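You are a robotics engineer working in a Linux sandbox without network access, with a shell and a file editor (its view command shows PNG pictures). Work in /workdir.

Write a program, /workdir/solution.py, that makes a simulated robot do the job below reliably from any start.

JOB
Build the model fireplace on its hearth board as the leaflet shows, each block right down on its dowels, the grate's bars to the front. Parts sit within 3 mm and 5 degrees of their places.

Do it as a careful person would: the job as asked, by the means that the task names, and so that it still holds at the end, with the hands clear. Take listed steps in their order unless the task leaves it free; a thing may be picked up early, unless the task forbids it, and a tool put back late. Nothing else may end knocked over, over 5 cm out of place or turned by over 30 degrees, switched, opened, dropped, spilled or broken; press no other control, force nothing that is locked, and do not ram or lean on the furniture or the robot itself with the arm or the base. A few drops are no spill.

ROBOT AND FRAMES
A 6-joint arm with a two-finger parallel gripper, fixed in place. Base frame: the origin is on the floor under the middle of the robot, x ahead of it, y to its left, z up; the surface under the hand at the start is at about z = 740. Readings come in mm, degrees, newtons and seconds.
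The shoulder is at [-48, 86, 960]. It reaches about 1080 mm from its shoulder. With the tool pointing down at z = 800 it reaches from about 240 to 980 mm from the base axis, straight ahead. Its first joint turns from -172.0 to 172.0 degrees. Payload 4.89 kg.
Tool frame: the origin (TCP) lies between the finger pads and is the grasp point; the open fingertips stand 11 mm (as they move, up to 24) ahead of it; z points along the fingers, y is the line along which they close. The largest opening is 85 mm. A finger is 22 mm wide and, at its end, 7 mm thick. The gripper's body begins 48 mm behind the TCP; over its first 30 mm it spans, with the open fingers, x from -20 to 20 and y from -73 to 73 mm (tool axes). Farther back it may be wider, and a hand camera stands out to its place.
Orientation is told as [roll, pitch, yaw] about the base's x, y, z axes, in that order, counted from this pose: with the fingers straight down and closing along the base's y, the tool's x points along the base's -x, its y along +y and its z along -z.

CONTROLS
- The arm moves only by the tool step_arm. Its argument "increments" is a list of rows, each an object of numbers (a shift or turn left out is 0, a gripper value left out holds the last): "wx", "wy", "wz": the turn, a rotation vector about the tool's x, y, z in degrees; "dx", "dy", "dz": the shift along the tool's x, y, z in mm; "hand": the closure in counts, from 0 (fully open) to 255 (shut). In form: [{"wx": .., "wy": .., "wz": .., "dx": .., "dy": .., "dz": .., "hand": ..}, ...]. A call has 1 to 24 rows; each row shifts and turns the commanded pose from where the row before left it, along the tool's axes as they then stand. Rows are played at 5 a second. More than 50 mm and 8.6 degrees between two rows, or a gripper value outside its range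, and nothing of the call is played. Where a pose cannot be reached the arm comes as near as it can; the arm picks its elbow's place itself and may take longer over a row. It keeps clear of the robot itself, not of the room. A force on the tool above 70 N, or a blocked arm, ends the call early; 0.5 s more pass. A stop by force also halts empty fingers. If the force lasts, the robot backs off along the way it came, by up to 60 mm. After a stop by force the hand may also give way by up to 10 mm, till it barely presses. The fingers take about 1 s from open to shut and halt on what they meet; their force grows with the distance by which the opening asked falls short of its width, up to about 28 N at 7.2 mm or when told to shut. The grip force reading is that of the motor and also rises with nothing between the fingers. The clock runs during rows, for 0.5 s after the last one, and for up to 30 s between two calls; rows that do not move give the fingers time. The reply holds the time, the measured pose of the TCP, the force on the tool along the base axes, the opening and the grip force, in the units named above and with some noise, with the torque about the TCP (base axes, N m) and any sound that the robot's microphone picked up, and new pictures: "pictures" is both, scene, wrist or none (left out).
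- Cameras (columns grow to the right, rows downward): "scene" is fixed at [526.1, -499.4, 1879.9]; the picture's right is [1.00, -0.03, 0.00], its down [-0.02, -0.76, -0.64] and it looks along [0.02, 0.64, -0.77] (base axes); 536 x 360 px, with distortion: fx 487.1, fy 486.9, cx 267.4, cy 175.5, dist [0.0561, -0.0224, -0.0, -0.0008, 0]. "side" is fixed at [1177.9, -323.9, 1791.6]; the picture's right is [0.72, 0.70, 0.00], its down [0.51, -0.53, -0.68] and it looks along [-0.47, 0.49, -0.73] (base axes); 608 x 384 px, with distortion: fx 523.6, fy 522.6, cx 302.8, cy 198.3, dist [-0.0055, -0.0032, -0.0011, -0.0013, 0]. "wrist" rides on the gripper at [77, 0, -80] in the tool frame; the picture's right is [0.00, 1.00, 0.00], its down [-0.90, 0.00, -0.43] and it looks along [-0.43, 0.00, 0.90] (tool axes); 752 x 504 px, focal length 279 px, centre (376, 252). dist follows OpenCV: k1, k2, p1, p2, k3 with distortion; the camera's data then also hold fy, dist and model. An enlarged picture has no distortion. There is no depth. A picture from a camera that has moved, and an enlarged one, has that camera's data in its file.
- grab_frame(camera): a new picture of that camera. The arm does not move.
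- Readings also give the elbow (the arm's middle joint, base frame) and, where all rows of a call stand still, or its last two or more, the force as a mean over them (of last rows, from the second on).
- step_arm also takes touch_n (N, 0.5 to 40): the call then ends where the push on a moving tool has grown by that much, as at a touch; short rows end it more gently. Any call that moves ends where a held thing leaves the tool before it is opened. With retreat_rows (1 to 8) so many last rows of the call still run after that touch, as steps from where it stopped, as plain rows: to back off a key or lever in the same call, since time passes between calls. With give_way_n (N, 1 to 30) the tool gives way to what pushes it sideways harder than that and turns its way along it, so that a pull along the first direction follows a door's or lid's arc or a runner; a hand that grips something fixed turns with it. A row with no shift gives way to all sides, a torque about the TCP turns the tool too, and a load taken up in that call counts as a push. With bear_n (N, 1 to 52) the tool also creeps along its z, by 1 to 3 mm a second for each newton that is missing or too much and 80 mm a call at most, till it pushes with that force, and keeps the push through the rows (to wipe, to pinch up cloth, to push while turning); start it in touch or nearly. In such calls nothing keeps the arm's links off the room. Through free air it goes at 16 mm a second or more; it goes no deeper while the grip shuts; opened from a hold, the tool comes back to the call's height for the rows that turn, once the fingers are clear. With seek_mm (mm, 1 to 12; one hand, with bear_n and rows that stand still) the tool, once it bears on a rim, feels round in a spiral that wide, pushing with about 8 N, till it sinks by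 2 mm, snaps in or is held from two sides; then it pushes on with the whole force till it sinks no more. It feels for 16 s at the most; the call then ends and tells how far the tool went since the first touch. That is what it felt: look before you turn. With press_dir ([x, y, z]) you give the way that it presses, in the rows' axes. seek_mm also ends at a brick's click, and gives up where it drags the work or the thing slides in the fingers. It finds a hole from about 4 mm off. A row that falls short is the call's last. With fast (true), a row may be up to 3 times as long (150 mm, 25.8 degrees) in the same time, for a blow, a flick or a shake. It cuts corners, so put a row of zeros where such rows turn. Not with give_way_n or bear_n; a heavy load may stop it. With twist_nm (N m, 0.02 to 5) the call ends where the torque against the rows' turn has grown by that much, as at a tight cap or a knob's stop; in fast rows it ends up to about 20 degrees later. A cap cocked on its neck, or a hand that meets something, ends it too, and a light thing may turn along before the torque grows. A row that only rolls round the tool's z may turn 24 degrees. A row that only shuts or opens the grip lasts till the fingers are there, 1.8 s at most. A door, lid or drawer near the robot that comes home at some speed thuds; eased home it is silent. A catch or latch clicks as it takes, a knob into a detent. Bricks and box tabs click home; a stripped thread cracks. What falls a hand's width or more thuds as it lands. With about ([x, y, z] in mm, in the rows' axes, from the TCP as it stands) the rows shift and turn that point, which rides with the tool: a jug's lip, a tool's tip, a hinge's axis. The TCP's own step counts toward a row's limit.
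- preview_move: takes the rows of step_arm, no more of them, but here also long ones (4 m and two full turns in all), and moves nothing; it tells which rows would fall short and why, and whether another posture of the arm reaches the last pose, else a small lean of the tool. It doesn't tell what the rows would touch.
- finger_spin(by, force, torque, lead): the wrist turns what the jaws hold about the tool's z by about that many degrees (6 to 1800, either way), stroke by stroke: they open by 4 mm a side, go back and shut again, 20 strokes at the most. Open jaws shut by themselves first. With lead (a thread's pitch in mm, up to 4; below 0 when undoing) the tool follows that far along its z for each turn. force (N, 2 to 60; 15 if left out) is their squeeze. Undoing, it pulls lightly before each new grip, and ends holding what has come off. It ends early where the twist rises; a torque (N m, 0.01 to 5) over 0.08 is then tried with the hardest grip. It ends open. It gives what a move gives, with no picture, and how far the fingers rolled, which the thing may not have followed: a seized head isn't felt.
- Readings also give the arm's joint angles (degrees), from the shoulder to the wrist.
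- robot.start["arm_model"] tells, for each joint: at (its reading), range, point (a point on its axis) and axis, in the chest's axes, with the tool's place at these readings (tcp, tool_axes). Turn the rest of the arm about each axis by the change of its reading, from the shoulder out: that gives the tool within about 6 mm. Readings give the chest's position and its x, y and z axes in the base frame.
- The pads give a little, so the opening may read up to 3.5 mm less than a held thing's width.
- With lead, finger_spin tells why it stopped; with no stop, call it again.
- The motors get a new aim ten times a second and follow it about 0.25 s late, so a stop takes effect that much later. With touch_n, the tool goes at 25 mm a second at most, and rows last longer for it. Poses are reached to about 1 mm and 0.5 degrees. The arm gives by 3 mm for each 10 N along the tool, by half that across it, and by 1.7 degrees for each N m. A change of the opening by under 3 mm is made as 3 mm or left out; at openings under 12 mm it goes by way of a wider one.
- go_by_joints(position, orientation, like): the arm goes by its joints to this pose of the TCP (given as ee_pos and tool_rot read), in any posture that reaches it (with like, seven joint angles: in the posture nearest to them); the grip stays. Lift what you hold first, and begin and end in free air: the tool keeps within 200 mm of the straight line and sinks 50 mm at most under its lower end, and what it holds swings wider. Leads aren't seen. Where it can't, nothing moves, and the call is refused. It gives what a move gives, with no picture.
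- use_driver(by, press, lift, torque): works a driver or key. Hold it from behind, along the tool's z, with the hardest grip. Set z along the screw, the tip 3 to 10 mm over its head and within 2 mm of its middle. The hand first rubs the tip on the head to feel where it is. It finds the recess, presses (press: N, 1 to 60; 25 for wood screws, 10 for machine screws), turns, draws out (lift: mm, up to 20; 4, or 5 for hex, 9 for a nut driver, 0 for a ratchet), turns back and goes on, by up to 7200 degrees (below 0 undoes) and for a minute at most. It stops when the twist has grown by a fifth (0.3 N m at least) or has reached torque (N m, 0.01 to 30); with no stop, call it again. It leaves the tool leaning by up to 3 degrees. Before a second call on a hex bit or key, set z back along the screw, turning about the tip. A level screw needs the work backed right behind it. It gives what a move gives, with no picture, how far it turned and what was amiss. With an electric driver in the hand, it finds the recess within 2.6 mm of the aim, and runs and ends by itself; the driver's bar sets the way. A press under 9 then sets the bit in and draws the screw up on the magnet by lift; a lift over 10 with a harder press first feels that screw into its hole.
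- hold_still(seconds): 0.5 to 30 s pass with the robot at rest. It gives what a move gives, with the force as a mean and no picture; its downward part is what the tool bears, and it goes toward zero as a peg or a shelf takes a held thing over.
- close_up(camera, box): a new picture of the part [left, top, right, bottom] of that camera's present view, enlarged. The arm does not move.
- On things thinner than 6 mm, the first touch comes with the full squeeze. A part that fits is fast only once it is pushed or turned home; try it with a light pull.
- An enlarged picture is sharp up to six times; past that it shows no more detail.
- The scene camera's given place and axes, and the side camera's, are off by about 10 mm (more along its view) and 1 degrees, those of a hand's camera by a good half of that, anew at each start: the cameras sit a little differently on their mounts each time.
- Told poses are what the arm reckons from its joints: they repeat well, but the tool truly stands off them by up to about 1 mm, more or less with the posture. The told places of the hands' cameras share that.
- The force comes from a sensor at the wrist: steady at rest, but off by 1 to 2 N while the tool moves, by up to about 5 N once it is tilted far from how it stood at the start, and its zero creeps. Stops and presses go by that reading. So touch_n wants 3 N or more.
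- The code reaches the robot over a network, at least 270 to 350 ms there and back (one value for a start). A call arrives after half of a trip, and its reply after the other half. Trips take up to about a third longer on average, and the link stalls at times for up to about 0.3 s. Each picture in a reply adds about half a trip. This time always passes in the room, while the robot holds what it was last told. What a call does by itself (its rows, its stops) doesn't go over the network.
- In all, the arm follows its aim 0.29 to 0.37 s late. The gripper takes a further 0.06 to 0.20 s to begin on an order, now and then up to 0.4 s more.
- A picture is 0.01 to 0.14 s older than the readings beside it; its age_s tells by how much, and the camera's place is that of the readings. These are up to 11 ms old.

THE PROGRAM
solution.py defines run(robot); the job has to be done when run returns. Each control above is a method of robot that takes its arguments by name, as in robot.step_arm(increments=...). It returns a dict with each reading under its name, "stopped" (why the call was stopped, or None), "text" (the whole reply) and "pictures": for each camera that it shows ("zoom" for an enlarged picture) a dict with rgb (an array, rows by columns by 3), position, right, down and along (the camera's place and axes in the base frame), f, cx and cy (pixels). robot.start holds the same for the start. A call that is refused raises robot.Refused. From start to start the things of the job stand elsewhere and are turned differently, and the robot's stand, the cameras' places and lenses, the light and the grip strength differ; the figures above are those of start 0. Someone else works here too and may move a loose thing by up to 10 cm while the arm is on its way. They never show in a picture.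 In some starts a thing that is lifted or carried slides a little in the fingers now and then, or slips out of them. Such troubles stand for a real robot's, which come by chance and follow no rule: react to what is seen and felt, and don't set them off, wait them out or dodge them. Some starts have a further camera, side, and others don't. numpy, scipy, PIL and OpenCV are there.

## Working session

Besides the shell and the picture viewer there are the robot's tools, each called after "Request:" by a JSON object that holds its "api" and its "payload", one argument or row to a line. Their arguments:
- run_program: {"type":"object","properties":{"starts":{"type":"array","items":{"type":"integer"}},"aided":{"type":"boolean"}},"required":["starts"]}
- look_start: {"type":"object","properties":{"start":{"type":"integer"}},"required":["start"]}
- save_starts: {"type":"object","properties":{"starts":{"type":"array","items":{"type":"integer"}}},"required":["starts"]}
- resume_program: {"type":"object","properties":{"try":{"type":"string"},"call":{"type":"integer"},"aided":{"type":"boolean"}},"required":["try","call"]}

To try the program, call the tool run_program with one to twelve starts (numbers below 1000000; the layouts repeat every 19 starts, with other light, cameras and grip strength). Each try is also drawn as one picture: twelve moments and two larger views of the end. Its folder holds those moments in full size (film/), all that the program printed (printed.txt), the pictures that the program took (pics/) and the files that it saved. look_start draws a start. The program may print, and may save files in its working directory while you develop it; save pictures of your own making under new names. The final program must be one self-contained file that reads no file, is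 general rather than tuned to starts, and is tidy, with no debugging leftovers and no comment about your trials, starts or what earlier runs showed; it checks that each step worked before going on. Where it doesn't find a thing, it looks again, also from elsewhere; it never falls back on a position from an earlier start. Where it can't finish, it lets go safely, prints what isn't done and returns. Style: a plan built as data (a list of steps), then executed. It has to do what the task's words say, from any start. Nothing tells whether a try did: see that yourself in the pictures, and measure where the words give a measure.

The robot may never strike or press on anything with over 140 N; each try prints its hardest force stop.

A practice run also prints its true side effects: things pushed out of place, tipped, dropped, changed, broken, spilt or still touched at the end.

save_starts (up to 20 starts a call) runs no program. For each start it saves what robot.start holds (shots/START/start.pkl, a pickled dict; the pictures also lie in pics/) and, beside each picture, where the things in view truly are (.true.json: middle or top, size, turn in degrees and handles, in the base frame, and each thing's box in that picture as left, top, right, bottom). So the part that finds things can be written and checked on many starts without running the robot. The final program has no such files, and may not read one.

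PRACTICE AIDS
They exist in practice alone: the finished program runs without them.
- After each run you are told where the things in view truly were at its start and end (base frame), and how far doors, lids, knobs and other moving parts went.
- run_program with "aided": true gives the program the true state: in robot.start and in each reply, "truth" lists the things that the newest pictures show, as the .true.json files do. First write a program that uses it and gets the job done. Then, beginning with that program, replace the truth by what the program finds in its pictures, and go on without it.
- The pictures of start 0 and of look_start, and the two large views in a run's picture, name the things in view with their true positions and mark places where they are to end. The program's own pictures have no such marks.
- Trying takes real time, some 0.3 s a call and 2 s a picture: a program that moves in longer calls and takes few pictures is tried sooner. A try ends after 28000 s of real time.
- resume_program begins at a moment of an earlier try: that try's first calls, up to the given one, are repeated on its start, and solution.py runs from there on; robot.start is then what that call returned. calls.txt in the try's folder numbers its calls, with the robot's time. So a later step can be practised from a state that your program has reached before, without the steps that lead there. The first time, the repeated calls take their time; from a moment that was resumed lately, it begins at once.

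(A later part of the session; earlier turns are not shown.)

```bash
cd /workdir && cat src/70_build*
```

```text
# ---------------------------------------------------------------- building

GIVE = 0.3
SEATED, STANDS = 1.2, 3.5
GENTLE = 12
IN_PLACE, ALIGNED = 2.0, 3.5
MOVES = SETBACKS = 10


@dataclass
class Load:
    """A part in the fingers: its pose in the tool's frame when it was gripped, and now."""

    kind: Kind
    grasp: Grasp
    gripped: np.ndarray
    imprint: Imprint = None
    tried: list = field(default_factory=list)

    def __post_init__(self):
        self.held = self.gripped

    def tool(self, at):
        """The tool's pose that holds the part at a pose."""
        return at @ inverse(self.held)

    def turn_over(self):
        """Count the part as being the other way up in the fingers."""
        flip = pose(z=self.kind.size[2], rx=180)
        self.gripped, self.held, self.grasp.tool = self.gripped @ flip, self.held @ flip, flip @ self.grasp.tool


class Builder(Scout):
    """Carries out the steps of a plan, and checks each."""

    def __init__(self, robot, plan):
        super().__init__(robot)
        self.plan, self.load, self.tumbled = plan, None, set()

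    @property
    def left(self):
        return [step for step in self.plan if step not in self.done]

    def record(self, steps):
        self.done = steps
        self.room.hearth = Thing(hearth_with(steps), self.room.hearth.pose)

    def places(self, step):
        """A step's place, at each of the turns that leave its part alike."""
        return [self.room.hearth.pose @ pose(*step.place, rz=turn) for turn in step.kind.turns]

    def in_hand(self):
        return Thing(self.load.kind, self.arm.at @ self.load.held)

    def shape(self):
        """The hand, with the part that it holds."""
        return Boxes.joined([super().shape()] + ([hanging(self.load.kind, self.load.held)] if self.load else []))

    def choose(self, step):
        """The next move towards a step, and whether it ends in the step's place."""
        room = self.room
        parts = [part for part in room.loose if part.kind is step.kind]
        if len(parts) < sum(other.kind is step.kind for other in self.left):
            raise Trouble(f"a {step.kind.name} is not in sight")
        strays = [part for part in room.loose if room.on_hearth(part)]
        if len(strays) == 1 and strays[0] in parts:
            parts, strays = strays, []
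        self.handled = next((part for part in strays + parts if not part.upright), None)
        self.tumbled |= {part.kind for part in room.loose if not part.upright}
        places = [(0.0, place) for place in self.places(step)]
        beside = [other for other in room.loose for part in parts
                  if other is not part and other.boxes.gap(part.boxes, 60) < 50]
        for planner, some in [(plan_aside, strays), (plan_next, parts), (plan_shift, parts), (plan_aside, beside)]:
            moves = [move for move in (planner(room, part, places) for part in some) if move]
            if moves:
                move = min(moves, key=lambda m: m.cost)
                return move, any(move.target is place for _, place in places)
        raise Trouble(f"the {step.name} can't be reached")

    def sight(self, views, part):
        """A part as some views show it, perhaps facing another way, and how sure that is."""
        others = self.room.things(part)
        turns = (0, 90, 180, 270) if part.kind.turns == (0,) and part.upright else (0,)
        fits = [fit(views, Thing(part.kind, part.pose @ pose(rz=turn)), others) for turn in turns]
        scores = [sure + part.lead * (turn == 0) for (_, sure), turn in zip(fits, turns)]
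        seen, sure = fits[np.argmax(scores)]
        seen.lead = min(np.diff(sorted([0] + scores))[-1], 0.2)
        note("pre" if part in self.room.loose else "placed", views, seen, sure, [*numbers(inverse(part.pose) @ seen.pose), 100 * seen.lead])
        if part.kind.round and part.upright:
            seen.pose = moved(part.pose, seen.middle - part.middle)
        if part.kind in self.tumbled and part.upright:
            over = [Thing(part.kind, seen.pose @ flip) for flip in part.kind.flips if flip[2, 2] < -0.9]
            seen = right_way_up(views, [seen] + over, others)
        return seen, sure

    def aim_at(self, move):
        """Look at a part from just above. Returns whether it faces the way that the move was planned for."""
        part, grasp, planned = move.part, move.grasp, move.part.pose
        self.look_out(grasp.taking(part))
        self.arm.set_width(grasp.width + grasp.play)
        self.travel(raised(grasp.taking(part), move.lift))
        seen, sure = self.sight([self.look(part.points)], part)
        if sure < (SURE if part.upright else GLIMPSE):
            raise Trouble(f"the {part.kind.name} is no longer where it was")
        part.pose, part.lead = seen.pose, seen.lead
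        return apart(planned, part.pose)[1] < 45

    def take(self, move):
        """Grip a part and lift it."""
        arm, room, part, grasp = self.arm, self.room, move.part, move.grasp
        self.handled = part
        arm.go(raised(grasp.taking(part), move.lift))
        if arm.lower(move.lift, step=5):
            raise Trouble(f"the fingers met something on their way to the {part.kind.name}")
        error = numbers(inverse(arm.at) @ grasp.taking(part))
        arm.set_width(0)
        note("grip", None, None, arm.width - grasp.width, error)
        if abs(arm.width - grasp.width) > 4:
            raise Trouble(f"the {part.kind.name} is not in the fingers")
        room.loose.remove(part)
        self.load = Load(part.kind, grasp, pose(error[0], 0, error[2], ry=error[4]) @ inverse(grasp.tool))
        view = self.look(self.in_hand().points)
        note("gripped", view, self.in_hand())
        self.load.imprint = Imprint(view, self.in_hand())
        arm.go(raised(arm.aim, move.lift), 15)

    def track(self, hidden=False):
        """Check that the part is still in the fingers and, unless it is hidden, see how it has slid."""
        load = self.load
        if abs(self.arm.width - load.grasp.width) > 4:
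            raise Trouble(f"the {load.kind.name} has left the fingers")
        if hidden:
            return
        view = self.look(apply(self.arm.at @ load.gripped, load.kind.points))
        slide, sure = load.imprint.slide(view)
        load.held = slide @ load.gripped
        note("held", view, self.in_hand(), sure, numbers(pose(z=-12) @ slide @ pose(z=12)))

    def carry(self, target, height):
        load = self.load
        self.arm.follow(self.room.carry(self.arm.aim, raised(load.tool(target), height),
                                        load.grasp.hand(), hanging(load.kind, load.held)))
        self.track()

    def sight_hearth(self, move):
        """Measure again where the hearth stands, past the part in the fingers; from aside if that hides it."""
        room, load = self.room, self.load
        for aside in (0, 40, 80):
            at = moved(raised(load.tool(move.target), move.drop), -aside * room.table.pose[:3, 1])
            if aside and self.visit([at]):
                self.track()
            view = self.look(room.hearth.points)
            others = room.things(room.hearth) + [self.in_hand()]
            hearth, sure = max((fit([view], room.hearth, others, (*first, 3, 1.5, 0.8)) for first in ([], [6])),
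                               key=lambda f: f[1])
            note("hearth", view, hearth, sure, numbers(inverse(room.hearth.pose) @ hearth.pose))
            if sure > GLIMPSE:
                room.hearth = hearth
                return
        raise Trouble("the hearth board is no longer where it was")

    def over(self, target, which=np.mean):
        """How far the corners of the part in the fingers are over a pose."""
        body = corners(self.load.kind.body)
        return which((apply(self.in_hand().pose, body) - apply(target, body))[:, 2])

    def hold_at(self, target):
        self.arm.settle(self.load.tool(target), self.load.held[:3, 3])

    def thread(self, target, gate):
        """Feel a part past a gate, and push it on once it is past. Returns the place as felt."""
        arm = self.arm
        for offset in gate.offsets:
            tried = moved(target, self.room.hearth.pose[:3, :2] @ offset)
            self.hold_at(raised(tried, gate.level + 2))
            arm.lower(7, 3, step=0.3)
            note("push", None, None, 3, [self.over(target), *offset, self.over(target, max)])
            for force in gate.forces:
                depth = self.over(target)
                if depth > SEATED and (force <= GENTLE or self.over(target, max) < gate.level - 0.5):
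                    arm.lower(depth + 3 + GIVE * force, force)
                    note("push", None, None, force, [self.over(target), *offset, self.over(target, max)])
            self.track(gate.hidden)
            if self.over(target) < -3:
                raise Trouble(f"there is nothing under the {self.load.kind.name}")
            if self.over(target, max) < gate.level - 2.5:
                return moved(tried, -self.room.hearth.pose[:3, 1] * offset[1])
            arm.go(raised(arm.aim, gate.level + 5 - self.over(target, min)), 5)
        raise Trouble(f"the {self.load.kind.name} does not go down into its place")

    def set_down(self, target):
        """Lower the part till it stands. Returns how far it then is over the pose."""
        self.hold_at(raised(target, DOWEL + 3))
        if not self.arm.lower(DOWEL + 12):
            raise Trouble(f"there is nothing under the {self.load.kind.name}")
        note("stand", None, None, 1, [self.over(target)])
        return self.over(target)

    def let_go(self, height):
        self.arm.set_width(self.load.grasp.width + RELEASE_PLAY)
        self.handled, self.load = self.in_hand(), None
        self.arm.go(raised(self.arm.aim, height), 15)

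    def press(self, step, target):
        """Press a block home with the shut fingers, and feel that it is right down."""
        arm, room = self.arm, self.room
        arm.set_width(0)
        spots = [apply(target, [x, y, step.kind.size[2] + tip_length(0)]) for x, y in step.press]
        yaws = sorted(heading(target[:, 0]) + np.arange(0, 360, 90),
                      key=lambda yaw: abs(wrapped(yaw - tool_angles(arm.aim)[0])))
        for force in (20, 40):
            heights = []
            for spot in spots:
                free = [at for at in (tool_pose(spot, yaw) for yaw in yaws)
                        if room.is_free(raised(at, 3), self.hand().boxes, room.obstacles(), 2)]
                if not free:
                    raise Trouble(f"there is no room to press the {step.name}")
                self.travel(raised(free[0], 24))
                arm.lower(12, step=4) or arm.lower(15 + GIVE * force, force)
                heights.append(arm.at[2, 3] - spot[2])
                arm.go(raised(free[0], 24))
            note("press", None, None, force, heights)
            if -2 * SEATED < min(heights) and max(heights) < SEATED:
                return
        raise Trouble(f"the {step.name} is not right down")

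    def confirm(self, step, part, views):
        """See how a part stands at its place; one on dowels can only stand right."""
        self.handled = part
        seen, sure = self.sight(views, part)
        if sure < FAINT:
            raise Trouble(f"the {step.name} is not to be seen in its place")
        self.room.loose.append(part if step.gates else seen)

    def complete(self, step):
        """If a part stands in a step's place, press it home and count the step as done."""
        room = self.room
        for part, place in itertools.product(room.loose, self.places(step)):
            shift, turn = apart(place, part.pose)
            if part.kind is step.kind and shift < IN_PLACE and turn < (20 if part.kind.round else ALIGNED):
                self.handled, part.pose = part, place
                if step.press:
                    self.press(step, place)
                room.loose.remove(part)
                self.handled = None
                return self.record(self.done + [step])

    def review(self):
        """After a mishap at the hearth: see that the parts without dowels are in place, if they can be got at."""
        room, views = self.room, []
        if not self.handled or self.handled.boxes.grown(40).lifts(room.hearth.boxes).max() == -np.inf:
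            return
        for step in [step for step in self.done if not step.gates]:
            done, part = self.done, Thing(step.kind, self.places(step)[0], lead=0.1)
            self.record([other for other in done if other is not step])
            if plan_move(room, part, [(0.0, part.pose)]):
                views = views or self.inspect(raised(room.hearth.pose, SLAB_TOP)[:3, 3])
                self.confirm(step, part, views)
                self.complete(step)
            else:
                self.record(done)

    def relocate(self, target, height):
        """Put the part down on the table. If it meets it early, by as much as its dowels, it is upside down."""
        load = self.load
        load.tried.append(target)
        self.carry(target, height)
        early = self.set_down(target)
        if early < STANDS * len(load.tried):
            self.let_go(height)
            self.handled.pose = target
            self.room.loose.append(self.handled)
            return
        if self.in_hand().upright and abs(early + load.kind.size[2] - load.kind.points[:, 2].max()) < STANDS:
            load.turn_over()
        self.put_away()

    def put_away(self):
        """Lay the part on the table as it hangs, or else on another side, at a spot not tried before."""
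        room, load, part = self.room, self.load, self.in_hand()
        self.rise(hanging(load.kind, load.held))
        for rest in sorted(lying(part.kind, part.pose), key=lambda rest: 0.1 < abs(rest[2, 2]) < 0.99):
            for _, target in spots(room, part, [rest]):
                way = all(apart(target, other)[0] > 60 for other in load.tried) and approach(
                    room, Thing(part.kind, target), target @ load.grasp.tool, load.grasp, RELEASE_PLAY)
                if way:
                    return self.relocate(target, way[1])
        raise Trouble(f"there is no room to put the {load.kind.name} down")

    def install(self, step, move):
        """Put a part into its place on the hearth."""
        room = self.room
        place = inverse(room.hearth.pose) @ move.target
        self.carry(move.target, move.drop)
        self.sight_hearth(move)
        target = felt = room.hearth.pose @ place
        self.travel(raised(self.load.tool(target), move.drop))
        for gate in step.gates:
            felt = self.thread(felt, gate)
        if not step.gates and self.set_down(target) > STANDS:
            raise Trouble(f"the {step.name} does not come to stand")
        self.let_go(move.drop)
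        part = Thing(step.kind, target, lead=0.1)
        self.confirm(step, part, [self.look(part.points)])

    def advance(self, step):
        """One move towards a step: into its place, or to where it can be taken better."""
        move, final = self.choose(step)
        note("== " + step.name, None, None, final, np.r_[tool_angles(move.grasp.tool), move.grasp.tool[:3, 3], move.lift, move.drop, 10 * move.part.pose[2, :3]])
        if self.aim_at(move):
            self.take(move)
            if final:
                self.install(step, move)
            else:
                self.relocate(move.target, move.drop)
        self.handled = None

    def rise(self, shape):
        """Go straight up till a shape in the tool's frame is clear, or as far as the arm reaches."""
        arm, height = self.arm, self.room.hover(self.arm.aim, shape)
        path = (raised(arm.aim, h + 10) for h in np.arange(0, 20 if height is None else height, 10))
        arm.follow(list(itertools.takewhile(lambda t: arm.kinematics.reaches(t, TO_PASS), path)))

    def free_hand(self):
        """After a setback: put down what is still held, and rise clear."""
        if self.load:
            self.handled = self.in_hand()
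            if self.arm.width > 5:
                self.put_away()
        self.load = None
        if self.room.hearth:
            self.rise(self.hand().boxes)

    def carry_out(self, step):
        for _ in range(MOVES):
            self.complete(step)
            if step in self.done:
                return
            self.advance(step)
        raise Trouble(f"the {step.name} does not get to its place")

    def build(self):
        """Work through the plan, taking stock afresh after each setback. Returns the last one."""
        setback, counts = None, Counter()
        while self.left and counts[self.left[0]] < SETBACKS:
            try:
                self.free_hand()
                self.take_stock([step.kind for step in self.left])
                self.review()
                for step in self.left:
                    self.carry_out(step)
            except Trouble as trouble:
                setback = trouble
                counts.update(self.left[:1])
                note("TROUBLE " + str(trouble))
        return setback

    def withdraw(self):
        """End with the hand empty and well clear of the model."""
        arm, room = self.arm, self.room
        with contextlib.suppress(Trouble):
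            self.free_hand()
        with contextlib.suppress(Trouble):
            if self.load:
                arm.lower(arm.aim[2, 3] - TABLE_TOP, step=5)
                self.let_go(max(self.handled.kind.size))
            if room.hearth:
                self.visit(self.facing(raised(room.hearth.pose, 150)[:3, 3], 0, 45, distance=260))
                note("end", self.look(), room.hearth)


def run(robot):
    builder = Builder(robot, PLAN)
    setback = builder.build()
    builder.withdraw()
    if builder.left:
        print(f"Not done: {', '.join(step.name for step in builder.left)}. Last setback: {setback}.")
    else:
        print("The fireplace is built.")
```

```bash
cd /workdir && cat src/30_arm* src/60_scout*
```

```text
# ---------------------------------------------------------------- the arm

OPEN = 85.2
CAMERA = np.array([76.0, 0.0, -81.0])
CAMERA_HOUSING = Boxes.of(box(46, 99, -24, 24, -135, -64))

# The reach that is kept in hand: more for a goal, since it is still corrected by sight, than on the way.
TO_PLAN, TO_PASS = 7.0, 3.0


def tip_length(width):
    """How far the fingertips stand ahead of the TCP at an opening."""
    return float(np.interp(width, [0, 18, 35, 45, 55, 65, 75, OPEN],
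                           [24.0, 24.3, 23.2, 21.9, 20.0, 17.7, 14.7, 11.0]))


@functools.lru_cache(maxsize=None)
def hand_shape(shut, wide):
    """The gripper in the tool's frame, as the fingers go between two openings."""
    tip, back, inner, outer = tip_length(shut), tip_length(wide), shut / 2, wide / 2
    knuckle = np.interp(wide, [0, 30, 65, OPEN], [64, 68, 71, 77])
    finger = [box(-11, 11, inner, outer + 7.5, back - 20, tip),
              box(-9, 9, inner, outer + 13, back - 37, tip - 12),
              box(-20, 20, inner, outer + 31, -60, tip - 37)]
    body = [box(-24, 24, -knuckle, knuckle, -110, -48), box(-66, 46, -46, 46, -290, -78)]
    fingers = [Solid("hand", corners(b), pose(rz=turn)) for b in finger for turn in (0, 180)]
    return Kind("hand", (0, 0, 0), fingers + [Solid("hand", corners(b)) for b in body])


class Kinematics:
    """Closed-form posture of the arm, with its lengths taken from the robot's own model."""

    def __init__(self, start):
        model = start["arm_model"]
        points, axes = np.array(model["point"]) + start["chest position"], np.array(model["axis"])
        self.origin = points[0]
        self.upper, self.fore = (np.linalg.norm(np.cross(points[a] - points[b], axes[1]))
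                                 for a, b in [(1, 3), (3, 4)])
        self.link = (points[6] - points[5]) @ -axes[5]
        self.offset = (points[5] - points[0]) @ axes[1]
        self.tool = (np.array(start["ee_pos"]) - points[5]) @ axes[6]
        self.roll_limit = model["range"][6][1]

    def posture(self, t):
        """The first and last joints' angles, the places of the others, and what is to spare to the limits."""
        wrist = t[:3, 3] - self.tool * t[:3, 2]
        rel = wrist - self.origin
        radius = np.hypot(rel[0], rel[1])
        turn = np.arctan2(rel[1], rel[0]) - np.arcsin(min(self.offset / radius, 1))
        across = np.array([-np.sin(turn), np.cos(turn), 0.0])
        link = unit(np.cross(t[:3, 2], across))
        reach = wrist - self.link * link - self.offset * across - self.origin
        length = np.linalg.norm(reach)
        roll = np.degrees(np.arctan2(link @ t[:3, 1], -link @ t[:3, 0]))
        along = (self.upper ** 2 - self.fore ** 2 + length ** 2) / (2 * length)
        elbow = (along * reach + np.sqrt(max(self.upper ** 2 - along ** 2, 0)) * np.cross(reach, across)) / length
        spare = min(radius - 2 * self.offset, length - 275, self.upper + self.fore - length,
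                    300 * (0.89 - abs(across @ t[:3, 2])), 2 * (self.roll_limit - abs(roll)))
        return dict(turn=np.degrees(turn), roll=roll, across=across, spare=spare, joints=[
            self.origin + elbow, self.origin + reach, wrist - self.link * link, wrist])

    def reaches(self, t, spare=TO_PLAN):
        return self.posture(t)["spare"] > spare

    def links(self, t):
        """Boxes round the forearm, the wrist and the camera."""
        posture = self.posture(t)
        poses, halves = np.tile(np.eye(4), (3, 1, 1)), np.full((3, 3), 58.0)
        for k, (a, b) in enumerate(itertools.pairwise(posture["joints"])):
            along = unit(b - a)
            side = unit(np.cross(along, posture["across"] if k != 1 else [0, 0, 1]))
            poses[k, :3] = np.stack([along, side, np.cross(along, side), (a + b) / 2], 1)
            halves[k, 0] += np.linalg.norm(b - a) / 2
        return Boxes.joined([Boxes(poses, halves), CAMERA_HOUSING.at(t)])

    def span(self, a, b):
        """Two poses as rows for tool_poses, turned the way round that the last joint allows."""
        before, after = (posture["turn"] - posture["roll"] for posture in map(self.posture, (a, b)))
        first = np.r_[a[:3, 3], tool_angles(a)]
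        change = np.r_[b[:3, 3] - a[:3, 3], wrapped(tool_angles(b) - first[3:])]
        change[3] = after - before + wrapped(change[3] - after + before)
        return np.array([first, first + change])

    @staticmethod
    def rows(stops, step):
        """How many of the arm's rows it takes from each stop to the next."""
        change = np.diff(stops, axis=0)
        return np.maximum(np.linalg.norm(change[:, :3], axis=1) / step, np.abs(change[:, 3:]).sum(1) / 8.2)

    def through(self, stops, step):
        """Evenly spaced poses through rows for tool_poses; None if any is out of reach."""
        marks = np.r_[0, np.cumsum(self.rows(stops, step) + 1e-6)]
        evenly = np.linspace(0, marks[-1], int(marks[-1]) + 2)[1:]
        path = list(tool_poses(np.stack([np.interp(evenly, marks, column) for column in stops.T], 1)))
        return path if all(self.reaches(t, TO_PASS) for t in path) else None

    def sweep(self, a, b, step=40.0):
        return self.through(self.span(a, b), step)


class Arm:
    """Turns poses into rows, and keeps track of the commanded pose and of the grip."""

    def __init__(self, robot):
        self.robot = robot
        self.kinematics = Kinematics(robot.start)
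        self.reading = robot.start
        self.aim = self.at

    @property
    def at(self):
        roll, pitch, yaw = self.reading["tool_rot"]
        return tool_pose(self.reading["ee_pos"], yaw, -pitch, roll)

    @property
    def width(self):
        return self.reading["width"]

    def _call(self, rows, **options):
        try:
            self.reading = self.robot.step_arm(increments=rows, **options)
        except self.robot.Refused as refusal:
            raise Trouble(f"a move was refused: {refusal}") from refusal
        return self.reading["stopped"]

    def play(self, path, **options):
        """Go through the poses. Returns why the arm stopped early, or None."""
        start = self.aim
        for first in range(0, len(path), 24):
            aim, rows = self.aim, []
            for target in path[first:first + 24]:
                row = numbers(inverse(aim) @ target).round(1)
                aim = aim @ pose(*row)
                rows.append(dict(zip(("dx", "dy", "dz", "wx", "wy", "wz"), row.tolist())))
            stopped = self._call(rows, **options)
            if stopped or apart(aim, self.at)[0] > 20:
                self.aim = self.at
                return stopped or "the arm fell short"
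            self.aim = aim
        drift = numbers(inverse(self.aim) @ self.at)
        self.aim = self.aim @ pose(*(drift * min(0.4, apart(start, self.aim)[0] / 300)))
        return None

    def line(self, target, step=40.0):
        path = self.kinematics.sweep(self.aim, target, step)
        if path is None:
            raise Trouble("a pose is out of reach")
        return path

    def follow(self, path, **options):
        """Go through poses in free air."""
        if path is None:
            raise Trouble("there is no free way for the hand")
        stopped = self.play(path, **options)
        if stopped:
            raise Trouble(stopped)

    def go(self, target, step=40.0):
        self.follow(self.line(target, step))

    def lower(self, depth, force=4.0, step=1.0):
        """Go straight down till the push has grown by a force. Returns whether it did."""
        start, before = self.aim, self.at
        stopped = self.play(self.line(raised(start, -depth), step), touch_n=force)
        sunk = before[2, 3] - self.at[2, 3]
        if stopped:
            self.aim = raised(start, -sunk)
        elif sunk < depth - 1.5:
            self.go(raised(start, -sunk))
        return bool(stopped)

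    def settle(self, target, point):
        """Come down to a pose and, making up for the play in the joints, set a held point right over its place."""
        self.follow(self.line(raised(target, 2), 3), touch_n=8)
        self.follow([self.aim @ inverse(self.at) @ target], touch_n=8)
        for tolerance in np.arange(0.35, 0.8, 0.06):
            error = (apply(target, point) - apply(self.at, point)) * [1, 1, 0]
            note("settle", None, None, np.linalg.norm(error), numbers(inverse(self.at) @ target))
            if np.linalg.norm(error) < tolerance:
                return
            self.follow([moved(self.aim, 0.7 * error)], touch_n=8)

    def set_width(self, width):
        counts = int(np.clip(round((OPEN - width) * 255 / OPEN), 0, 255))
        self._call([dict(hand=counts)])


# ---------------------------------------------------------------- looking round

TABLE_TOP = 740.0
OVERHEAD = 345.0
PLUMB = -11.0
BIG_FIRST = [PANEL, BREAST, PIER, WIDE, SLIM, LINTEL, COPING, RACK, GRATE, POT]


class Scout:
    """Moves the hand through free air, takes pictures, and keeps the room up to date."""

    def __init__(self, robot):
        self.robot, self.arm, self.camera = robot, Arm(robot), Camera()
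        self.room = Room(self.arm.kinematics)
        self.frame = np.array(robot.start["pictures"]["wrist"]["rgb"].shape[1::-1])
        self.lens = self.rig = self.handled = None
        self.done, self.rounds, self.calibrated, self.fresh = [], 0, False, False

    def hand(self):
        return hand_shape(round(self.arm.width), round(self.arm.width))

    def shape(self):
        return self.hand().boxes

    def travel(self, target):
        self.arm.follow(self.room.route(self.arm.aim, target, self.shape()))

    def picture(self, middle=(0.5, 0.5), share=1.0):
        size = self.frame * np.clip(share, 0.2, 1)
        corner = np.clip(self.frame * middle - size / 2, 0, self.frame - size)
        part = [int(v) for v in np.r_[corner, corner + size]]
        return self.robot.close_up(camera="wrist", box=part)["pictures"]["zoom"]

    def look(self, points=None):
        """A view of the given points, or else of all that lies before the fingers."""
        middle, share = (0.5, 0.0), 2 / 3
        if points is not None:
            self.lens.told = self.arm.at @ self.rig
            pixels = np.clip(self.lens.pixels(points) / self.frame, 0, 1)
            middle, share = (pixels.min(0) + pixels.max(0)) / 2, np.ptp(pixels, axis=0).max() + 0.1
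        return View(self.camera, self.picture(middle, share), Thing(self.hand(), self.arm.at))

    def visit(self, poses):
        """Go to the first of the poses that is free; False if none is."""
        room, shape = self.room, self.shape()
        for at in poses:
            path = room.is_free(at, shape, room.obstacles(berth=1)) and room.route(self.arm.aim, at, shape)
            if path:
                self.arm.follow(path)
                return True
        return False

    def facing(self, point, yaw, pitch=0, roll=0, distance=220):
        """Poses from which the camera faces a point, nearest first; yaw counts from the table's back."""
        slant = tool_pose((0, 0, 0), heading(self.room.table.pose[:, 1]) + yaw, pitch, roll)
        return [moved(slant, point - apply(slant, CAMERA + np.array([-0.2, 0, 0.98]) * (distance + more)))
                for more in (0, 30, 60, 100, 150)]

    def overview(self):
        """Pictures from high up, in a fan before the robot."""
        pictures = []
        self.arm.go(raised(self.arm.aim, TABLE_TOP + OVERHEAD + 15 - self.arm.aim[2, 3]))
        bearings = (0, 30, 60) if heading(self.arm.aim[:, 3]) < 30 else (60, 30, 0)
        for bearing in bearings:
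            place = apply(pose(rz=bearing), [560, 0, TABLE_TOP + OVERHEAD + 15])
            self.arm.go(tool_pose(place, bearing))
            pictures.append((self.picture(), self.arm.at))
        self.camera.learn_wood([p for p, _ in pictures])
        views = [View(self.camera, p, Thing(self.hand(), at)) for p, at in pictures]
        self.lens, self.rig = copy.copy(views[-1]), inverse(self.arm.at) @ views[-1].told
        return views

    def scan(self):
        """Views from high up, all along the table."""
        table, views = self.room.table, []
        stations = [(-0.38, -0.1, 1), (-0.27, 0.2, 1), (-0.15, -0.1, 1), (0, 0, 1), (0, 0, -1),
                    (0.14, -0.1, -1), (0.27, 0.2, -1), (0.38, 0, -1)]
        for along, back, side in stations:
            at = table.pose @ tool_pose([along * table.kind.size[0], back * table.kind.size[1], OVERHEAD],
                                        90 + 90 * side)
            inward = -unit(at[:3, 3] * [1, 1, 0])
            poses = [moved(at, inward * pull) for pull in range(0, 300, 15)]
            if self.visit(t for t in poses if self.arm.kinematics.reaches(t, 15)):
                if self.arm.width > 3:
                    self.arm.set_width(0)
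                views.append(self.look())
        return views

    def inspect(self, point):
        """Close views of a point from all round, from other sides in each round."""
        views = []
        for side in np.arange(-135, 180, 90) + 30 * (self.rounds % 3 - 1):
            ways = [way for slant in (35, 25, 12) for way in
                    [(side, PLUMB + slant, 0), (side + 90, PLUMB, -slant), (side - 90, PLUMB, slant)]]
            if self.visit(t for way in ways for t in self.facing(point, *way, distance=190)[:3]):
                views.append(self.look(point + corners(box(-70, 70, -70, 70, 0, 60))))
        return views

    def settle_in(self):
        """Find the table and the hearth, and calibrate the camera on the hearth."""
        room = self.room
        self.camera.mount, room.hearth, room.fixtures = np.eye(4), None, []
        wide = self.overview()
        room.table, room.walls = find_table(wide, TABLE_TOP)
        views = self.scan()
        room.hearth, _ = calibrate(self.camera, wide + views, find_hearth(wide + views, room.table, HEARTH),
                                   [room.table], 1e-3)
        room.table, room.walls = find_table(views, TABLE_TOP)
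        self.survey(wide + views, [])
        close = []
        for yaw, pitch, roll in [(0, 0, -20), (-80, 0, 0), (0, 22, 0), (0, -10, 0), (80, 0, 0), (0, 0, 20)]:
            if self.visit(self.facing(raised(room.hearth.pose, SLAB_TOP)[:3, 3], yaw, pitch, roll)):
                close.append(self.look())
        room.hearth, sure = calibrate(self.camera, wide + views + close, room.hearth, [room.table], 3)
        note("calibrated", None, None, sure, [10 * support(outlines([v], room.hearth, [room.table], 1.5), room.hearth, 0.9) for v in wide + views + close])
        if sure < SURE or len(close) < 3:
            raise Trouble("the camera could not be calibrated")
        room.table, room.walls = find_table(views, room.hearth.pose[2, 3])
        self.calibrated = True
        return wide + views

    def adopt(self, survey):
        room, found = self.room, survey.known[3:]
        room.loose = [t for t in found if t.kind in BIG_FIRST]
        room.fixtures = [t for t in found if t.kind not in BIG_FIRST] + survey.clutter()
        note("survey", survey.views, None, len(room.loose), [10 * t.sure for t in found])

    def survey(self, views, kinds):
        """Find the parts that stand upright on the table, and what else is there."""
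        room = self.room
        likely = [t for t in room.loose + room.fixtures if t is not self.handled]
        likely += [t for t in [self.handled] if t and t.upright]
        survey = Survey(views, [room.table, room.walls, room.hearth], likely)
        survey.find_fixtures()
        for kind in sorted(kinds, key=BIG_FIRST.index):
            survey.match(kind, survey.guesses(kind), CLEAR)
        self.adopt(survey)
        return survey

    def search(self, survey, missing, last):
        """Look closely for parts that lie in any way, nearest first to where one was last known."""
        hearth, visited = self.room.hearth.middle, []
        places = [survey.grid.outline(blob)[0][:3, 3] for blob in survey.leftovers(1)[:5]]
        places += [survey.locate(kind, near) for kind in missing for near in (last, hearth)]
        for place in sorted(places, key=lambda place: np.hypot(*(place - last)[:2])):
            if missing and all(np.hypot(*(place - other)[:2]) > 35 for other in visited):
                visited.append(place)
                place = np.r_[place[:2], ground(survey.known[:1] + survey.known[2:], [place])]
                survey.add(self.inspect(place))
                for kind in list(missing):
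                    survey.propose(kind, place)
                    if survey.match(kind, [], CLEAR, 5):
                        missing.remove(kind)
        for kind in missing:
            survey.match(kind, [], FAINT, 5)
        self.adopt(survey)

    def take_stock(self, kinds):
        """Find everything on the table anew. What was last handled may lie in any way."""
        room = self.room
        doubtful = [self.handled.kind] if self.handled else []
        if self.calibrated:
            views = self.scan()
            guess = find_hearth(views, room.table, hearth_with(self.done))
            room.hearth, _ = fit(best_views(views, guess.middle, 4), guess, [room.table])
        else:
            views = self.settle_in()
        survey = self.survey(views, (Counter(kinds) - Counter(doubtful)).elements())
        missing = (Counter(kinds) - Counter(t.kind for t in room.loose)).elements()
        if len(room.loose) < len(kinds):
            self.search(survey, sorted(missing, key=BIG_FIRST.index), (self.handled or room.hearth).middle)
        self.fresh, self.rounds = True, self.rounds + 1

    def look_out(self, at):
        """From high over a pose, make sure that nothing has been moved since the last survey."""
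        poses = (raised(at, self.room.table.pose[2, 3] + height - at[2, 3]) for height in range(260, 120, -20))
        fresh, self.fresh = self.fresh, False
        if self.visit(poses):
            view = View(self.camera, self.picture(), Thing(self.hand(), self.arm.at))
            strange = cv2.morphologyEx(view.unexplained(self.room.things()), cv2.MORPH_OPEN, disc(9))
            note("lookout", view, self.room.hearth, strange.sum(), [b.sum() for b in blobs(strange, 20)])
            if blobs(strange, 100) and not fresh:
                raise Trouble("something has been moved")
```

```bash
cd /workdir && cat tmp/hooks.py tmp/h_drop2.py tmp/t60.py tmp/dev.py tmp/rooms.py tmp/mkres.py; cat tmp/sum.py
```

```text
import pickle, time, traceback, io, sys
_log=open('log.txt','w'); _n=[0]
_View_init=View.__init__
def _vi(self,camera,picture,hand=None):
    _View_init(self,camera,picture,hand); self.picture=picture; self.w=round(_B.arm.width)
View.__init__=_vi
def note_sure(t,s): t.sure=s
def _pack(v):
    p={k:v.picture[k] for k in('position','right','down','along','f','cx','cy')}
    p['jpg']=cv2.imencode('.png',v.picture['rgb'])[1]
    return p,(v.w,v.hand.pose)
def note(tag,view=None,thing=None,value=0,vec=()):
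    _n[0]+=1
    tr=''
    if thing is not None and _B.truth and tag!='lookout':
        pts=thing.kind.points if thing.kind.name!='hearth board' else HEARTH.points
        mid=apply(thing.pose,(pts.min(0)+pts.max(0))/2)
        c=[t for t in _B.truth if t['name'].endswith(thing.kind.name)]
        if c:
            t=min(c,key=lambda t:np.linalg.norm(t['centre']-mid))
            tr='true-est(tool) %s yaw %.0f tilt %s'%(np.round((t['centre']-mid)@_B.arm.at[:3,:3],1).tolist(),(t['yaw']-heading(thing.pose[:,0])+90)%180-90,t['tilt'])
    print(f'{_n[0]:3d} c{_B.calls if _B else 0} {tag:10s} {float(value):.2f}',np.round(np.array(vec,float),1).tolist(),tr,file=_log,flush=True)
    if tag.startswith("TROUBLE") and tag[8:] not in ("fall","something has been moved"): print('c%d'%_B.calls,tag[8:70])
    if view is not None and len(view if isinstance(view,list) else [0]):
        vs=view if isinstance(view,list) else [view]; cam=vs[0].camera
        pickle.dump(dict(views=[_pack(v) for v in vs],kind=thing and thing.kind.name,pose=thing and thing.pose,mount=cam.mount,zoom=cam.zoom,wood=cam.wood,hearth=_B.room.hearth.pose,done=[s.name for s in _B.done],truth=_B.truth,
            clutter=[(s.own,s.frame) for t in _B.room.fixtures if t.kind.name=='clutter' for s in t.kind.solids],
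            things=[(t.kind.name,t.pose,t.kind.size) for t in _B.room.things()]),open(f'n{_n[0]:03d}_{tag}.pkl','wb'))
_B=None
_bi=Builder.__init__
def _merge(new):
    T=_B.truth=list(_B.truth or []); fresh=[]
    for t in new:
        same=[x for x in T if x['name']==t['name'] and not any(x is f for f in fresh)]
        full=len([x for x in T if x['name']==t['name']])>=(2 if t['name'] in('log rack','brick pier') else 1)
        if same:
            x=min(same,key=lambda x:np.linalg.norm(np.subtract(x['centre'],t['centre'])))
            if full or np.linalg.norm(np.subtract(x['centre'],t['centre']))<12: T[:]=[y for y in T if y is not x]
        T.append(t); fresh.append(t)
class _Count:
    def __init__(s,r): s.r=r
    def __getattr__(s,k):
        v=getattr(s.r,k)
        if k in('step_arm','close_up','grab_frame','hold_still'):
            def f(**kw):
                _B.calls+=1; out=v(**kw)
                if out.get('truth'): _merge(out['truth'])
                if out.get('stopped') and 'as much as was asked' not in out['stopped']: print('    stop c%d:'%_B.calls,out['stopped'][:110],np.round(numbers(inverse(_B.room.hearth.pose)@_B.in_hand().pose)[:3]) if _B.load else '',file=_log,flush=True)
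                return out
            return f
        return v
def _binit(self,robot,plan):
    global _B; _B=self; self.calls=0; self.truth=None; _bi(self,_Count(robot),plan)
Builder.__init__=_binit
_run=run
def run(robot):
    t0=time.time()
    if 'arm_model' in robot.start: pickle.dump({k:robot.start[k] for k in('arm_model','chest position','ee_pos')},open('start.pkl','wb'))
    try: _run(robot)
    except Exception: traceback.print_exc(file=_log); _log.flush(); print('EXC',sys.exc_info()[1])
    print('calls',_B.calls,'t',_B.arm.reading['time_s'],'real',round(time.time()-t0))
class _Stop(BaseException): pass
_rng=None; _dropped=set(); _last=[None]
_carry=Builder.carry
def _carry2(self,target,height):
    global _rng
    if _rng is None: _rng=np.random.default_rng(int(abs(self.robot.start['ee_pos'][0]*1000+self.robot.start['ee_pos'][1]*10))+SEED)
    n=len(self.done); load=self.load
    if _rng.random()>CHANCE[n]: return _carry(self,target,height)
    _dropped.add(n)
    path=self.room.carry(self.arm.aim,raised(load.tool(target),height),load.grasp.hand(),hanging(load.kind,load.held))
    k=int(_rng.integers(0,len(path))); first=max(0,k-16); self.arm.follow(path[:first]); chunk=path[first:k+3]
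    rows=[dict(zip(("dx","dy","dz","wx","wy","wz"),map(float,numbers(inverse(a)@b)))) for a,b in zip([self.arm.aim]+chunk,chunk)]
    rows[k-first]['hand']=int(max(0,(OPEN-load.grasp.width-14)*3))
    self.arm._call(rows); self.arm.aim=self.arm.at; self.arm.set_width(0)
    note('DROPPED %s row %d/%d'%(load.kind.name,k,len(path)),None,None,0,numbers(inverse(self.room.hearth.pose)@path[k]@load.held)[:3]); _last[0]=load.kind
    raise Trouble('fall')
Builder.carry=_carry2
_stock=Builder.take_stock; _lost=[0]
def _stock2(self,kinds):
    _stock(self,kinds)
    lost=Counter(kinds)-Counter(t.kind for t in self.room.loose)
    known=self.room.loose+[Thing(s.kind,self.places(s)[0]) for s in self.done]
    for k in set(lost)|({_last[0]} if _last[0] else set()):
        for t in _B.truth:
            if t['name'].endswith(k.name):
                near=min([np.linalg.norm(p.middle-t['centre']) for p in known if p.kind is k],default=999)
                note('LANDED '+k.name,None,None,near,[*apply(inverse(self.room.hearth.pose),t['centre']),t['tilt']])
                if k in lost and near>15:
                    _lost[0]+=1
                    if _lost[0]==3: note('lost',self.inspect(np.array(t['centre']))+self.scan(),Thing(k,pose(*t['centre']))); print('LOST',k.name); raise _Stop
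    if not lost: _lost[0]=0
    _last[0]=None
Builder.take_stock=_stock2
_run0=_run
def _run(robot):
    try: _run0(robot)
    except _Stop: pass
SEED=2; CHANCE=[.25,.2,.2,.3,.3,.3,.35,.35,.35,.35,.35,.35]
# planner Monte-Carlo: fallen part -> chain of moves; checks routes and carries exist
exec(open('/workdir/tmp/rooms.py').read())
import os
def first_room(run):
    _KIN[:]=[Kinematics(load(run+'/start.pkl'))]
    f=[f for f in sorted(glob.glob(run+'/n00*_survey.pkl')) if int(os.path.basename(f)[1:4])>=3]
    d=max((load(x) for x in f[:2]),key=lambda d:len(d['things'])); room=noted_room(d)
    room.table,room.walls=find_table(unpack(d)[3:11],room.hearth.pose[2,3])
    for t in room.fixtures:
        if t.kind.name=='clutter': t.kind.margin=0
    return room
RUNS=sorted(glob.glob('/workdir/runs/02[678]_start*'))
def builder(room,n):
    b=Builder.__new__(Builder); b.room=copy.copy(room); b.room.loose=list(room.loose); b.plan=PLAN; b.tumbled=set(); b.record(PLAN[:n])
    for s in PLAN[:n]:
        b.room.loose.remove([t for t in b.room.loose if t.kind is s.kind][0])
    return b
def chain(b,step):
    log=[]
    for k in range(6):
        try: m,final=b.choose(step)
        except Trouble as e: return 'UNREACH',log
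        b.room.loose.remove(m.part); a=raised(m.grasp.taking(m.part),m.lift); e=raised(m.target@m.grasp.tool,m.drop)
        log.append((round(m.cost,1),np.round(m.target[2,:3]).astype(int).tolist()))
        if b.room.carry(a,e,m.grasp.hand(),hanging(m.part.kind,inverse(m.grasp.tool))) is None: return 'NOCARRY',log+[(a,e,m)]
        if final and m.part.kind is step.kind: return 'ok',log
        b.room.loose.append(Thing(m.part.kind,m.target))
    return 'LOOP',log
def case(seed):
    rng=np.random.default_rng(seed); run=RUNS[rng.integers(len(RUNS))]; room=first_room(run)
    if len(room.loose)<12: return None
    n=int(rng.integers(12)); step=PLAN[n]; b=builder(room,n); room=b.room
    part=[t for t in room.loose if t.kind is step.kind][0]; room.loose.remove(part)
    for _ in range(200):
        u=rng.uniform(0,1.); p=part.middle*(1-u)+room.hearth.middle*u+rng.normal(0,45,3); p[2]=room.table.pose[2,3]
        rest=step.kind.rests[rng.integers(1,len(step.kind.rests))] if rng.random()<0.85 else step.kind.rests[0]
        t=Thing(step.kind,moved(pose(rz=rng.uniform(0,360))@rest,p))
        if inside(room.table,p)>15 and t.boxes.gap(room.obstacles(room.table))>0: break
    room.loose.append(t); return run,b,step,t
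if __name__=='__main__':
  for seed in range(int(sys.argv[1]),int(sys.argv[2])):
    c=case(seed)
    if not c: continue
    run,b,step,t=c; t0=time.time(); where=apply(inverse(b.room.table.pose),t.middle).round()[:2]; gap=t.boxes.gap(b.room.obstacles(b.room.table,t),99); up=t.pose[2,:3].round(1)
    res,log=chain(b,step)
    print(seed,run[-12:],step.name,up,where,'gap%.0f'%gap,res,len(log),[l[0] for l in log if len(l)==2],'%.0fs'%(time.time()-t0),flush=True)
import pickle,sys,glob,json,time
_src=''.join(open(f).read() for f in sorted(glob.glob('/workdir/src/[0-9]*.py')))
exec(compile(_src,'/workdir/tmp/_all.py','exec')); open('/workdir/tmp/_all.py','w').write(_src)
np.set_printoptions(precision=2,suppress=True,linewidth=170)
load=lambda f:pickle.load(open(f,'rb'))
KINDS={'hearth board':HEARTH,'log rack':RACK,'brick pier':PIER,'fire grate':GRATE,'chimney breast':BREAST,'brick wall panel':PANEL,'brick lintel':LINTEL,'wide chimney block':WIDE,'slim chimney block':SLIM,'chimney coping':COPING,'chimney pot':POT,'leaflet':LEAFLET}
def true_things(T):
    out=[]
    for t in T:
        if t['name'] in KINDS:
            p=pose(*t['centre'][:2],740,rz=t['yaw'])
            if t['name']=='chimney breast': p=p@pose(y=6.5)
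            out.append(Thing(KINDS[t['name']],p))
    return out
def overlay(rgb,view,thing,others=[],wire=False):
    im=np.ascontiguousarray(rgb[...,::-1]).copy(); S=lambda q:tuple((q*16).astype(int))
    if wire:
        for s in thing.kind.solids:
            cv2.polylines(im,[(cv2.convexHull(view.pixels(apply(thing.pose,s.points)).astype('f4'))*16).astype(int)],True,(255,255,0),1,cv2.LINE_AA,4)
    for o in outlines([view],thing,others,0.8):
        for q,f in zip(view.pixels(apply(thing.pose,o.points)),o.found): cv2.circle(im,S(q),24,(0,255,0) if f else (0,0,255),-1,cv2.LINE_AA,4)
    return im
def sheet(ims,cols,name,w=None):
    if w: ims=[cv2.resize(i,(w,int(w*504/752)),interpolation=cv2.INTER_AREA) for i in ims]
    while len(ims)%cols: ims.append(ims[0]*0)
    cv2.imwrite(name,np.vstack([np.hstack(ims[j:j+cols]) for j in range(0,len(ims),cols)]))
def camof(s):
    m,z,w=load('/workdir/tmp/cams.pkl')[s]; return Camera(m,z,w)
def wire(im,view,thing,k=1,off=(0,0),col=(255,255,0)):
    for s in thing.kind.solids:
        cv2.polylines(im,[(cv2.convexHull(((view.pixels(apply(thing.pose,s.points))-off+.5)*k-.5).astype('f4'))*16).astype(int)],True,col,1,cv2.LINE_AA,4)
    return im
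def crop(p,view,thing,size=500,pad=1.3,draw=True,gamma=0.7):
    px=view.pixels(thing.points); c=(px.min(0)+px.max(0))/2; r=np.ptp(px,axis=0).max()/2*pad; k=size/(2*r); off=c-r
    im=cv2.warpAffine(np.ascontiguousarray(p['rgb'][...,::-1]),np.array([[k,0,(-off[0]+.5)*k-.5],[0,k,(-off[1]+.5)*k-.5]]),(size,size),flags=cv2.INTER_CUBIC)
    im=(255*(im/255)**gamma).astype('u1')
    return wire(im,view,thing,k,off) if draw else im
ALLK={k.name:k for k in [HEARTH,GRATE,RACK,BREAST,PIER,PANEL,LINTEL,WIDE,SLIM,COPING,POT,LEAFLET,TAPE]}
def unpack(d):
    cam=Camera(d['mount'],d['zoom'],d['wood']); out=[]
    for p,(w,at) in d['views']:
        p['rgb']=cv2.imdecode(p['jpg'],1); v=View(cam,p,Thing(hand_shape(w,w),at)); v.picture=p; out.append(v)
    return out
_KIN=[]
def noted_room(d):
    if not _KIN: _KIN.append(Kinematics(load('/workdir/shots/0/start.pkl')))
    room=Room(_KIN[0])
    for n,p,size in d['things']:
        if n=='table': room.table,room.walls=[Thing(k,p) for k in furniture(*size[:2])]
        elif n=='hearth board': room.hearth=Thing(hearth_with([s for s in PLAN if s.name in d['done']]),p)
        elif n in("leaflet","glue bottle","tape roll"): room.fixtures.append(Thing(ALLK[n],p))
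        elif n in ALLK: room.loose.append(Thing(ALLK[n],p))
    if d['clutter']: room.fixtures.append(Thing(Kind('clutter',(0,0,0),[Solid('stone',o,f) for o,f in d['clutter']],margin=2.0),np.eye(4)))
    return room
def noted(f):
    """view, thing, others, dict from a note file"""
    d=load(f); v=unpack(d)[0]; room=noted_room(d); d['picture']=v.picture
    thing=Thing(room.hearth.kind if d['kind']=='hearth board' else ALLK[d['kind']],d['pose'])
    return v,thing,[t for t in room.things() if not(t.kind.name==thing.kind.name and apart(t.pose,thing.pose)[0]<12)],d
def cropfit(p,view,thing,others,size=500,pad=1.3,gamma=0.7,reach=0.8):
    px=view.pixels(thing.points); c=(px.min(0)+px.max(0))/2; r=np.ptp(px,axis=0).max()/2*pad; k=size/(2*r); off=c-r
    im=crop(p,view,thing,size,pad,False,gamma)
    for o in outlines([view],thing,others,reach):
        q=view.pixels(apply(thing.pose,o.points)); e=np.abs(((q-o.marks)*o.normals).sum(1))
        for a,m,f,ee in zip(q,o.marks,o.found,e):
            good=f and ee<max(1.2,0.6*reach*view.scale(thing.middle))
            cv2.circle(im,tuple((((a-off+.5)*k-.5)*16).astype(int)),28,(0,255,0) if good else (0,255,255) if f else (0,0,255),-1,cv2.LINE_AA,4)
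    return im
def note(*a): pass
def note_sure(t,s): t.sure=s
exec(open('/workdir/tmp/dev.py').read())
sys.path.insert(0,'/workdir/tmp'); from lay import things as lay_things
def true_room(s):
    T=lay_things(s); st=load(f'/workdir/shots/{s}/start.pkl'); room=Room(Kinematics(st))
    at,lf=load('/workdir/tmp/tables.pkl')[s]; at=moved(at,[0,0,740-at[2,3]]); lf=moved(lf,[0,0,740-lf[2,3]])
    room.table,room.walls=[Thing(k,at) for k in furniture(1200,472)]
    th=true_things(T); room.hearth=[t for t in th if t.kind is HEARTH][0]
    room.fixtures=[Thing(LEAFLET,lf)]+[Thing(Kind('clutter',(0,0,0),[Solid('stone',corners(block(70,70,200)),at@pose(-520,165)),Solid('stone',corners(block(112,112,30)),at@pose(509,156))],margin=2.0),np.eye(4))]
    room.loose=[t for t in th if t.kind not in(HEARTH,LEAFLET)]
    return room
def draw_room(room,paths=(),k=0.6):
    im=np.full((int(600*k),int(1300*k),3),255,np.uint8); back=inverse(room.table.pose)
    P=lambda p:((apply(back,p)[...,:2]*[1,-1]+[650,270])*k).astype(np.int32)
    for t in room.things(room.walls):
        for s in t.kind.solids: cv2.polylines(im,[cv2.convexHull(P(apply(t.pose,s.points)))],True,(0,110,0) if t in room.loose else (120,120,120),1,cv2.LINE_AA)
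    a=np.radians(np.arange(-40,100,2)); cv2.polylines(im,[P(np.c_[60+920*np.cos(a),920*np.sin(a),a*0])],False,(200,200,255),1)
    for pts,col in paths: cv2.polylines(im,[P(pts)],False,col,1,cv2.LINE_AA)
    return im
def add_part(room,step,place):
    solids=room.hearth.kind.solids+[Solid(s.finish,s.points,place) for s in step.kind.solids]
    room.hearth=Thing(Kind(HEARTH.name,HEARTH.size,solids),room.hearth.pose)
# usage: mkres.py NOTE.pkl -> tmp/res.py (restores camera, room and done steps when a try is resumed)
import pickle,sys,base64,glob,os
d=pickle.load(open(sys.argv[1],'rb')); d.pop('views'); d.pop('truth')
run=os.path.dirname(sys.argv[1]); s=int(run.split('start')[-1])
st=pickle.load(open(f'{run}/start.pkl','rb')) if os.path.exists(f'{run}/start.pkl') else pickle.load(open(f'/workdir/shots/{s%19}/start.pkl','rb'))
d['start']={k:st[k] for k in('arm_model','chest position','ee_pos')}
open('/workdir/tmp/res.py','w').write('''
import base64
_D=pickle.loads(base64.b64decode(%r))
_ki=Kinematics.__init__
Kinematics.__init__=lambda s,start:_ki(s,_D['start'])
_bi2=Builder.__init__
def _binit2(self,robot,plan):
    robot.start.setdefault('pictures',{}); robot.start['pictures']['wrist']=robot.grab_frame(camera='wrist')['pictures']['wrist']
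    if 'ee_pos' not in robot.start: robot.start.update({k:v for k,v in robot.hold_still(seconds=0.5).items() if k!='pictures'})
    _bi2(self,robot,plan); d=_D; room=self.room
    ALLK={k.name:k for k in [HEARTH,GRATE,RACK,BREAST,PIER,PANEL,LINTEL,WIDE,SLIM,COPING,POT,LEAFLET,TAPE]}
    self.camera.mount,self.camera.zoom,self.camera.wood=d['mount'],d['zoom'],d['wood']
    self.done=[s for s in PLAN if s.name in d['done']]; self.calibrated=True
    for n,p,size in d['things']:
        if n=='table': room.table,room.walls=[Thing(k,p) for k in furniture(*size[:2])]
        elif n=='hearth board': room.hearth=Thing(hearth_with(self.done),p)
        elif n in("leaflet","tape roll"): room.fixtures.append(Thing(ALLK[n],p))
        elif n in ALLK: room.loose.append(Thing(ALLK[n],p))
    if d['clutter']: room.fixtures.append(Thing(Kind('clutter',(0,0,0),[Solid('stone',o,f) for o,f in d['clutter']]),np.eye(4)))
    self.lens=View(self.camera,self.picture(),Thing(self.hand(),self.arm.at)); self.rig=inverse(self.arm.at)@self.lens.told
Builder.__init__=_binit2
'''%base64.b64encode(pickle.dumps(d)))
import sys,re
for d in sys.argv[1:]:
    print('==',d); line=''
    for l in open(d+'/log.txt'):
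        m=re.match(r'\s*(\d+) c(\d+) (.*?) +(-?[\d.]+) (\[.*?\])(.*)',l)
        if not m:
            if 'stop' in l or 'Error' in l: line+=' !'+l.strip()[:110].replace('the held thing left the tool','LEFT')
            continue
        n,c,tag,val,vec,tr=m.groups(); vec=eval(vec); val=float(val); tr=tr.replace('true-est(tool)','').replace('yaw','y').replace('tilt','t').replace(', ',' ')
        e=[float(x) for x in re.findall(r'-?[\d.]+',tr)]
        if tag=='held':
            if any(vec) or val<.4 or (e and max(map(abs,e[:3]))>1.5): line+=f' held#{n} {val} ({vec[0]} {vec[2]} {vec[4]}){tr}'
        elif tag=='push': line+=f' p{val:.0f}:{vec[0]}'+(f'^{vec[3]}' if len(vec)>3 and vec[3]-vec[0]>0.65 else '')+(f'@{vec[1]},{vec[2]}' if any(vec[1:3]) else '')
        elif tag=='settle': line+='.' if val>=0.4 else ':'
        elif tag=='stand': line+=f' stand {vec[0]}'
        elif tag=='press': line+=f' PRESS{val:.0f} {vec}'
        elif tag=='hearth':
            if max(map(abs,vec))>1 or val<0.45: line+=f' HEARTH#{n} {val} {vec[:2]}'
        elif tag=='pre':
            if val<0.7: line+=f' PRE#{n} {val}'
        elif tag=='placed':
            if val<0.6 or max(map(abs,vec[:6]))>1.5: line+=f' PLACED#{n} {val} {vec[:2]+vec[5:]}'
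        elif tag=='lookout':
            if val>0: line+=f' LOOK#{n} {vec}'
        elif tag=='survey':
            line+=f' S#{n}:{val:.0f}/{min(vec+[10])}'
        elif tag=='calibrated': line+=f' cal {val} {min(vec[-6:])}'
        elif tag.startswith('TROUBLE'): line+=' '+tag[:50]
        elif tag.startswith('=='): print(line); line=f'c{c} {tag[3:15]}'+('' if val else ' (shift)')
        elif tag not in('grip','gripped'): line+=f' {tag}#{n} {val} {vec}'
    print(line)
```

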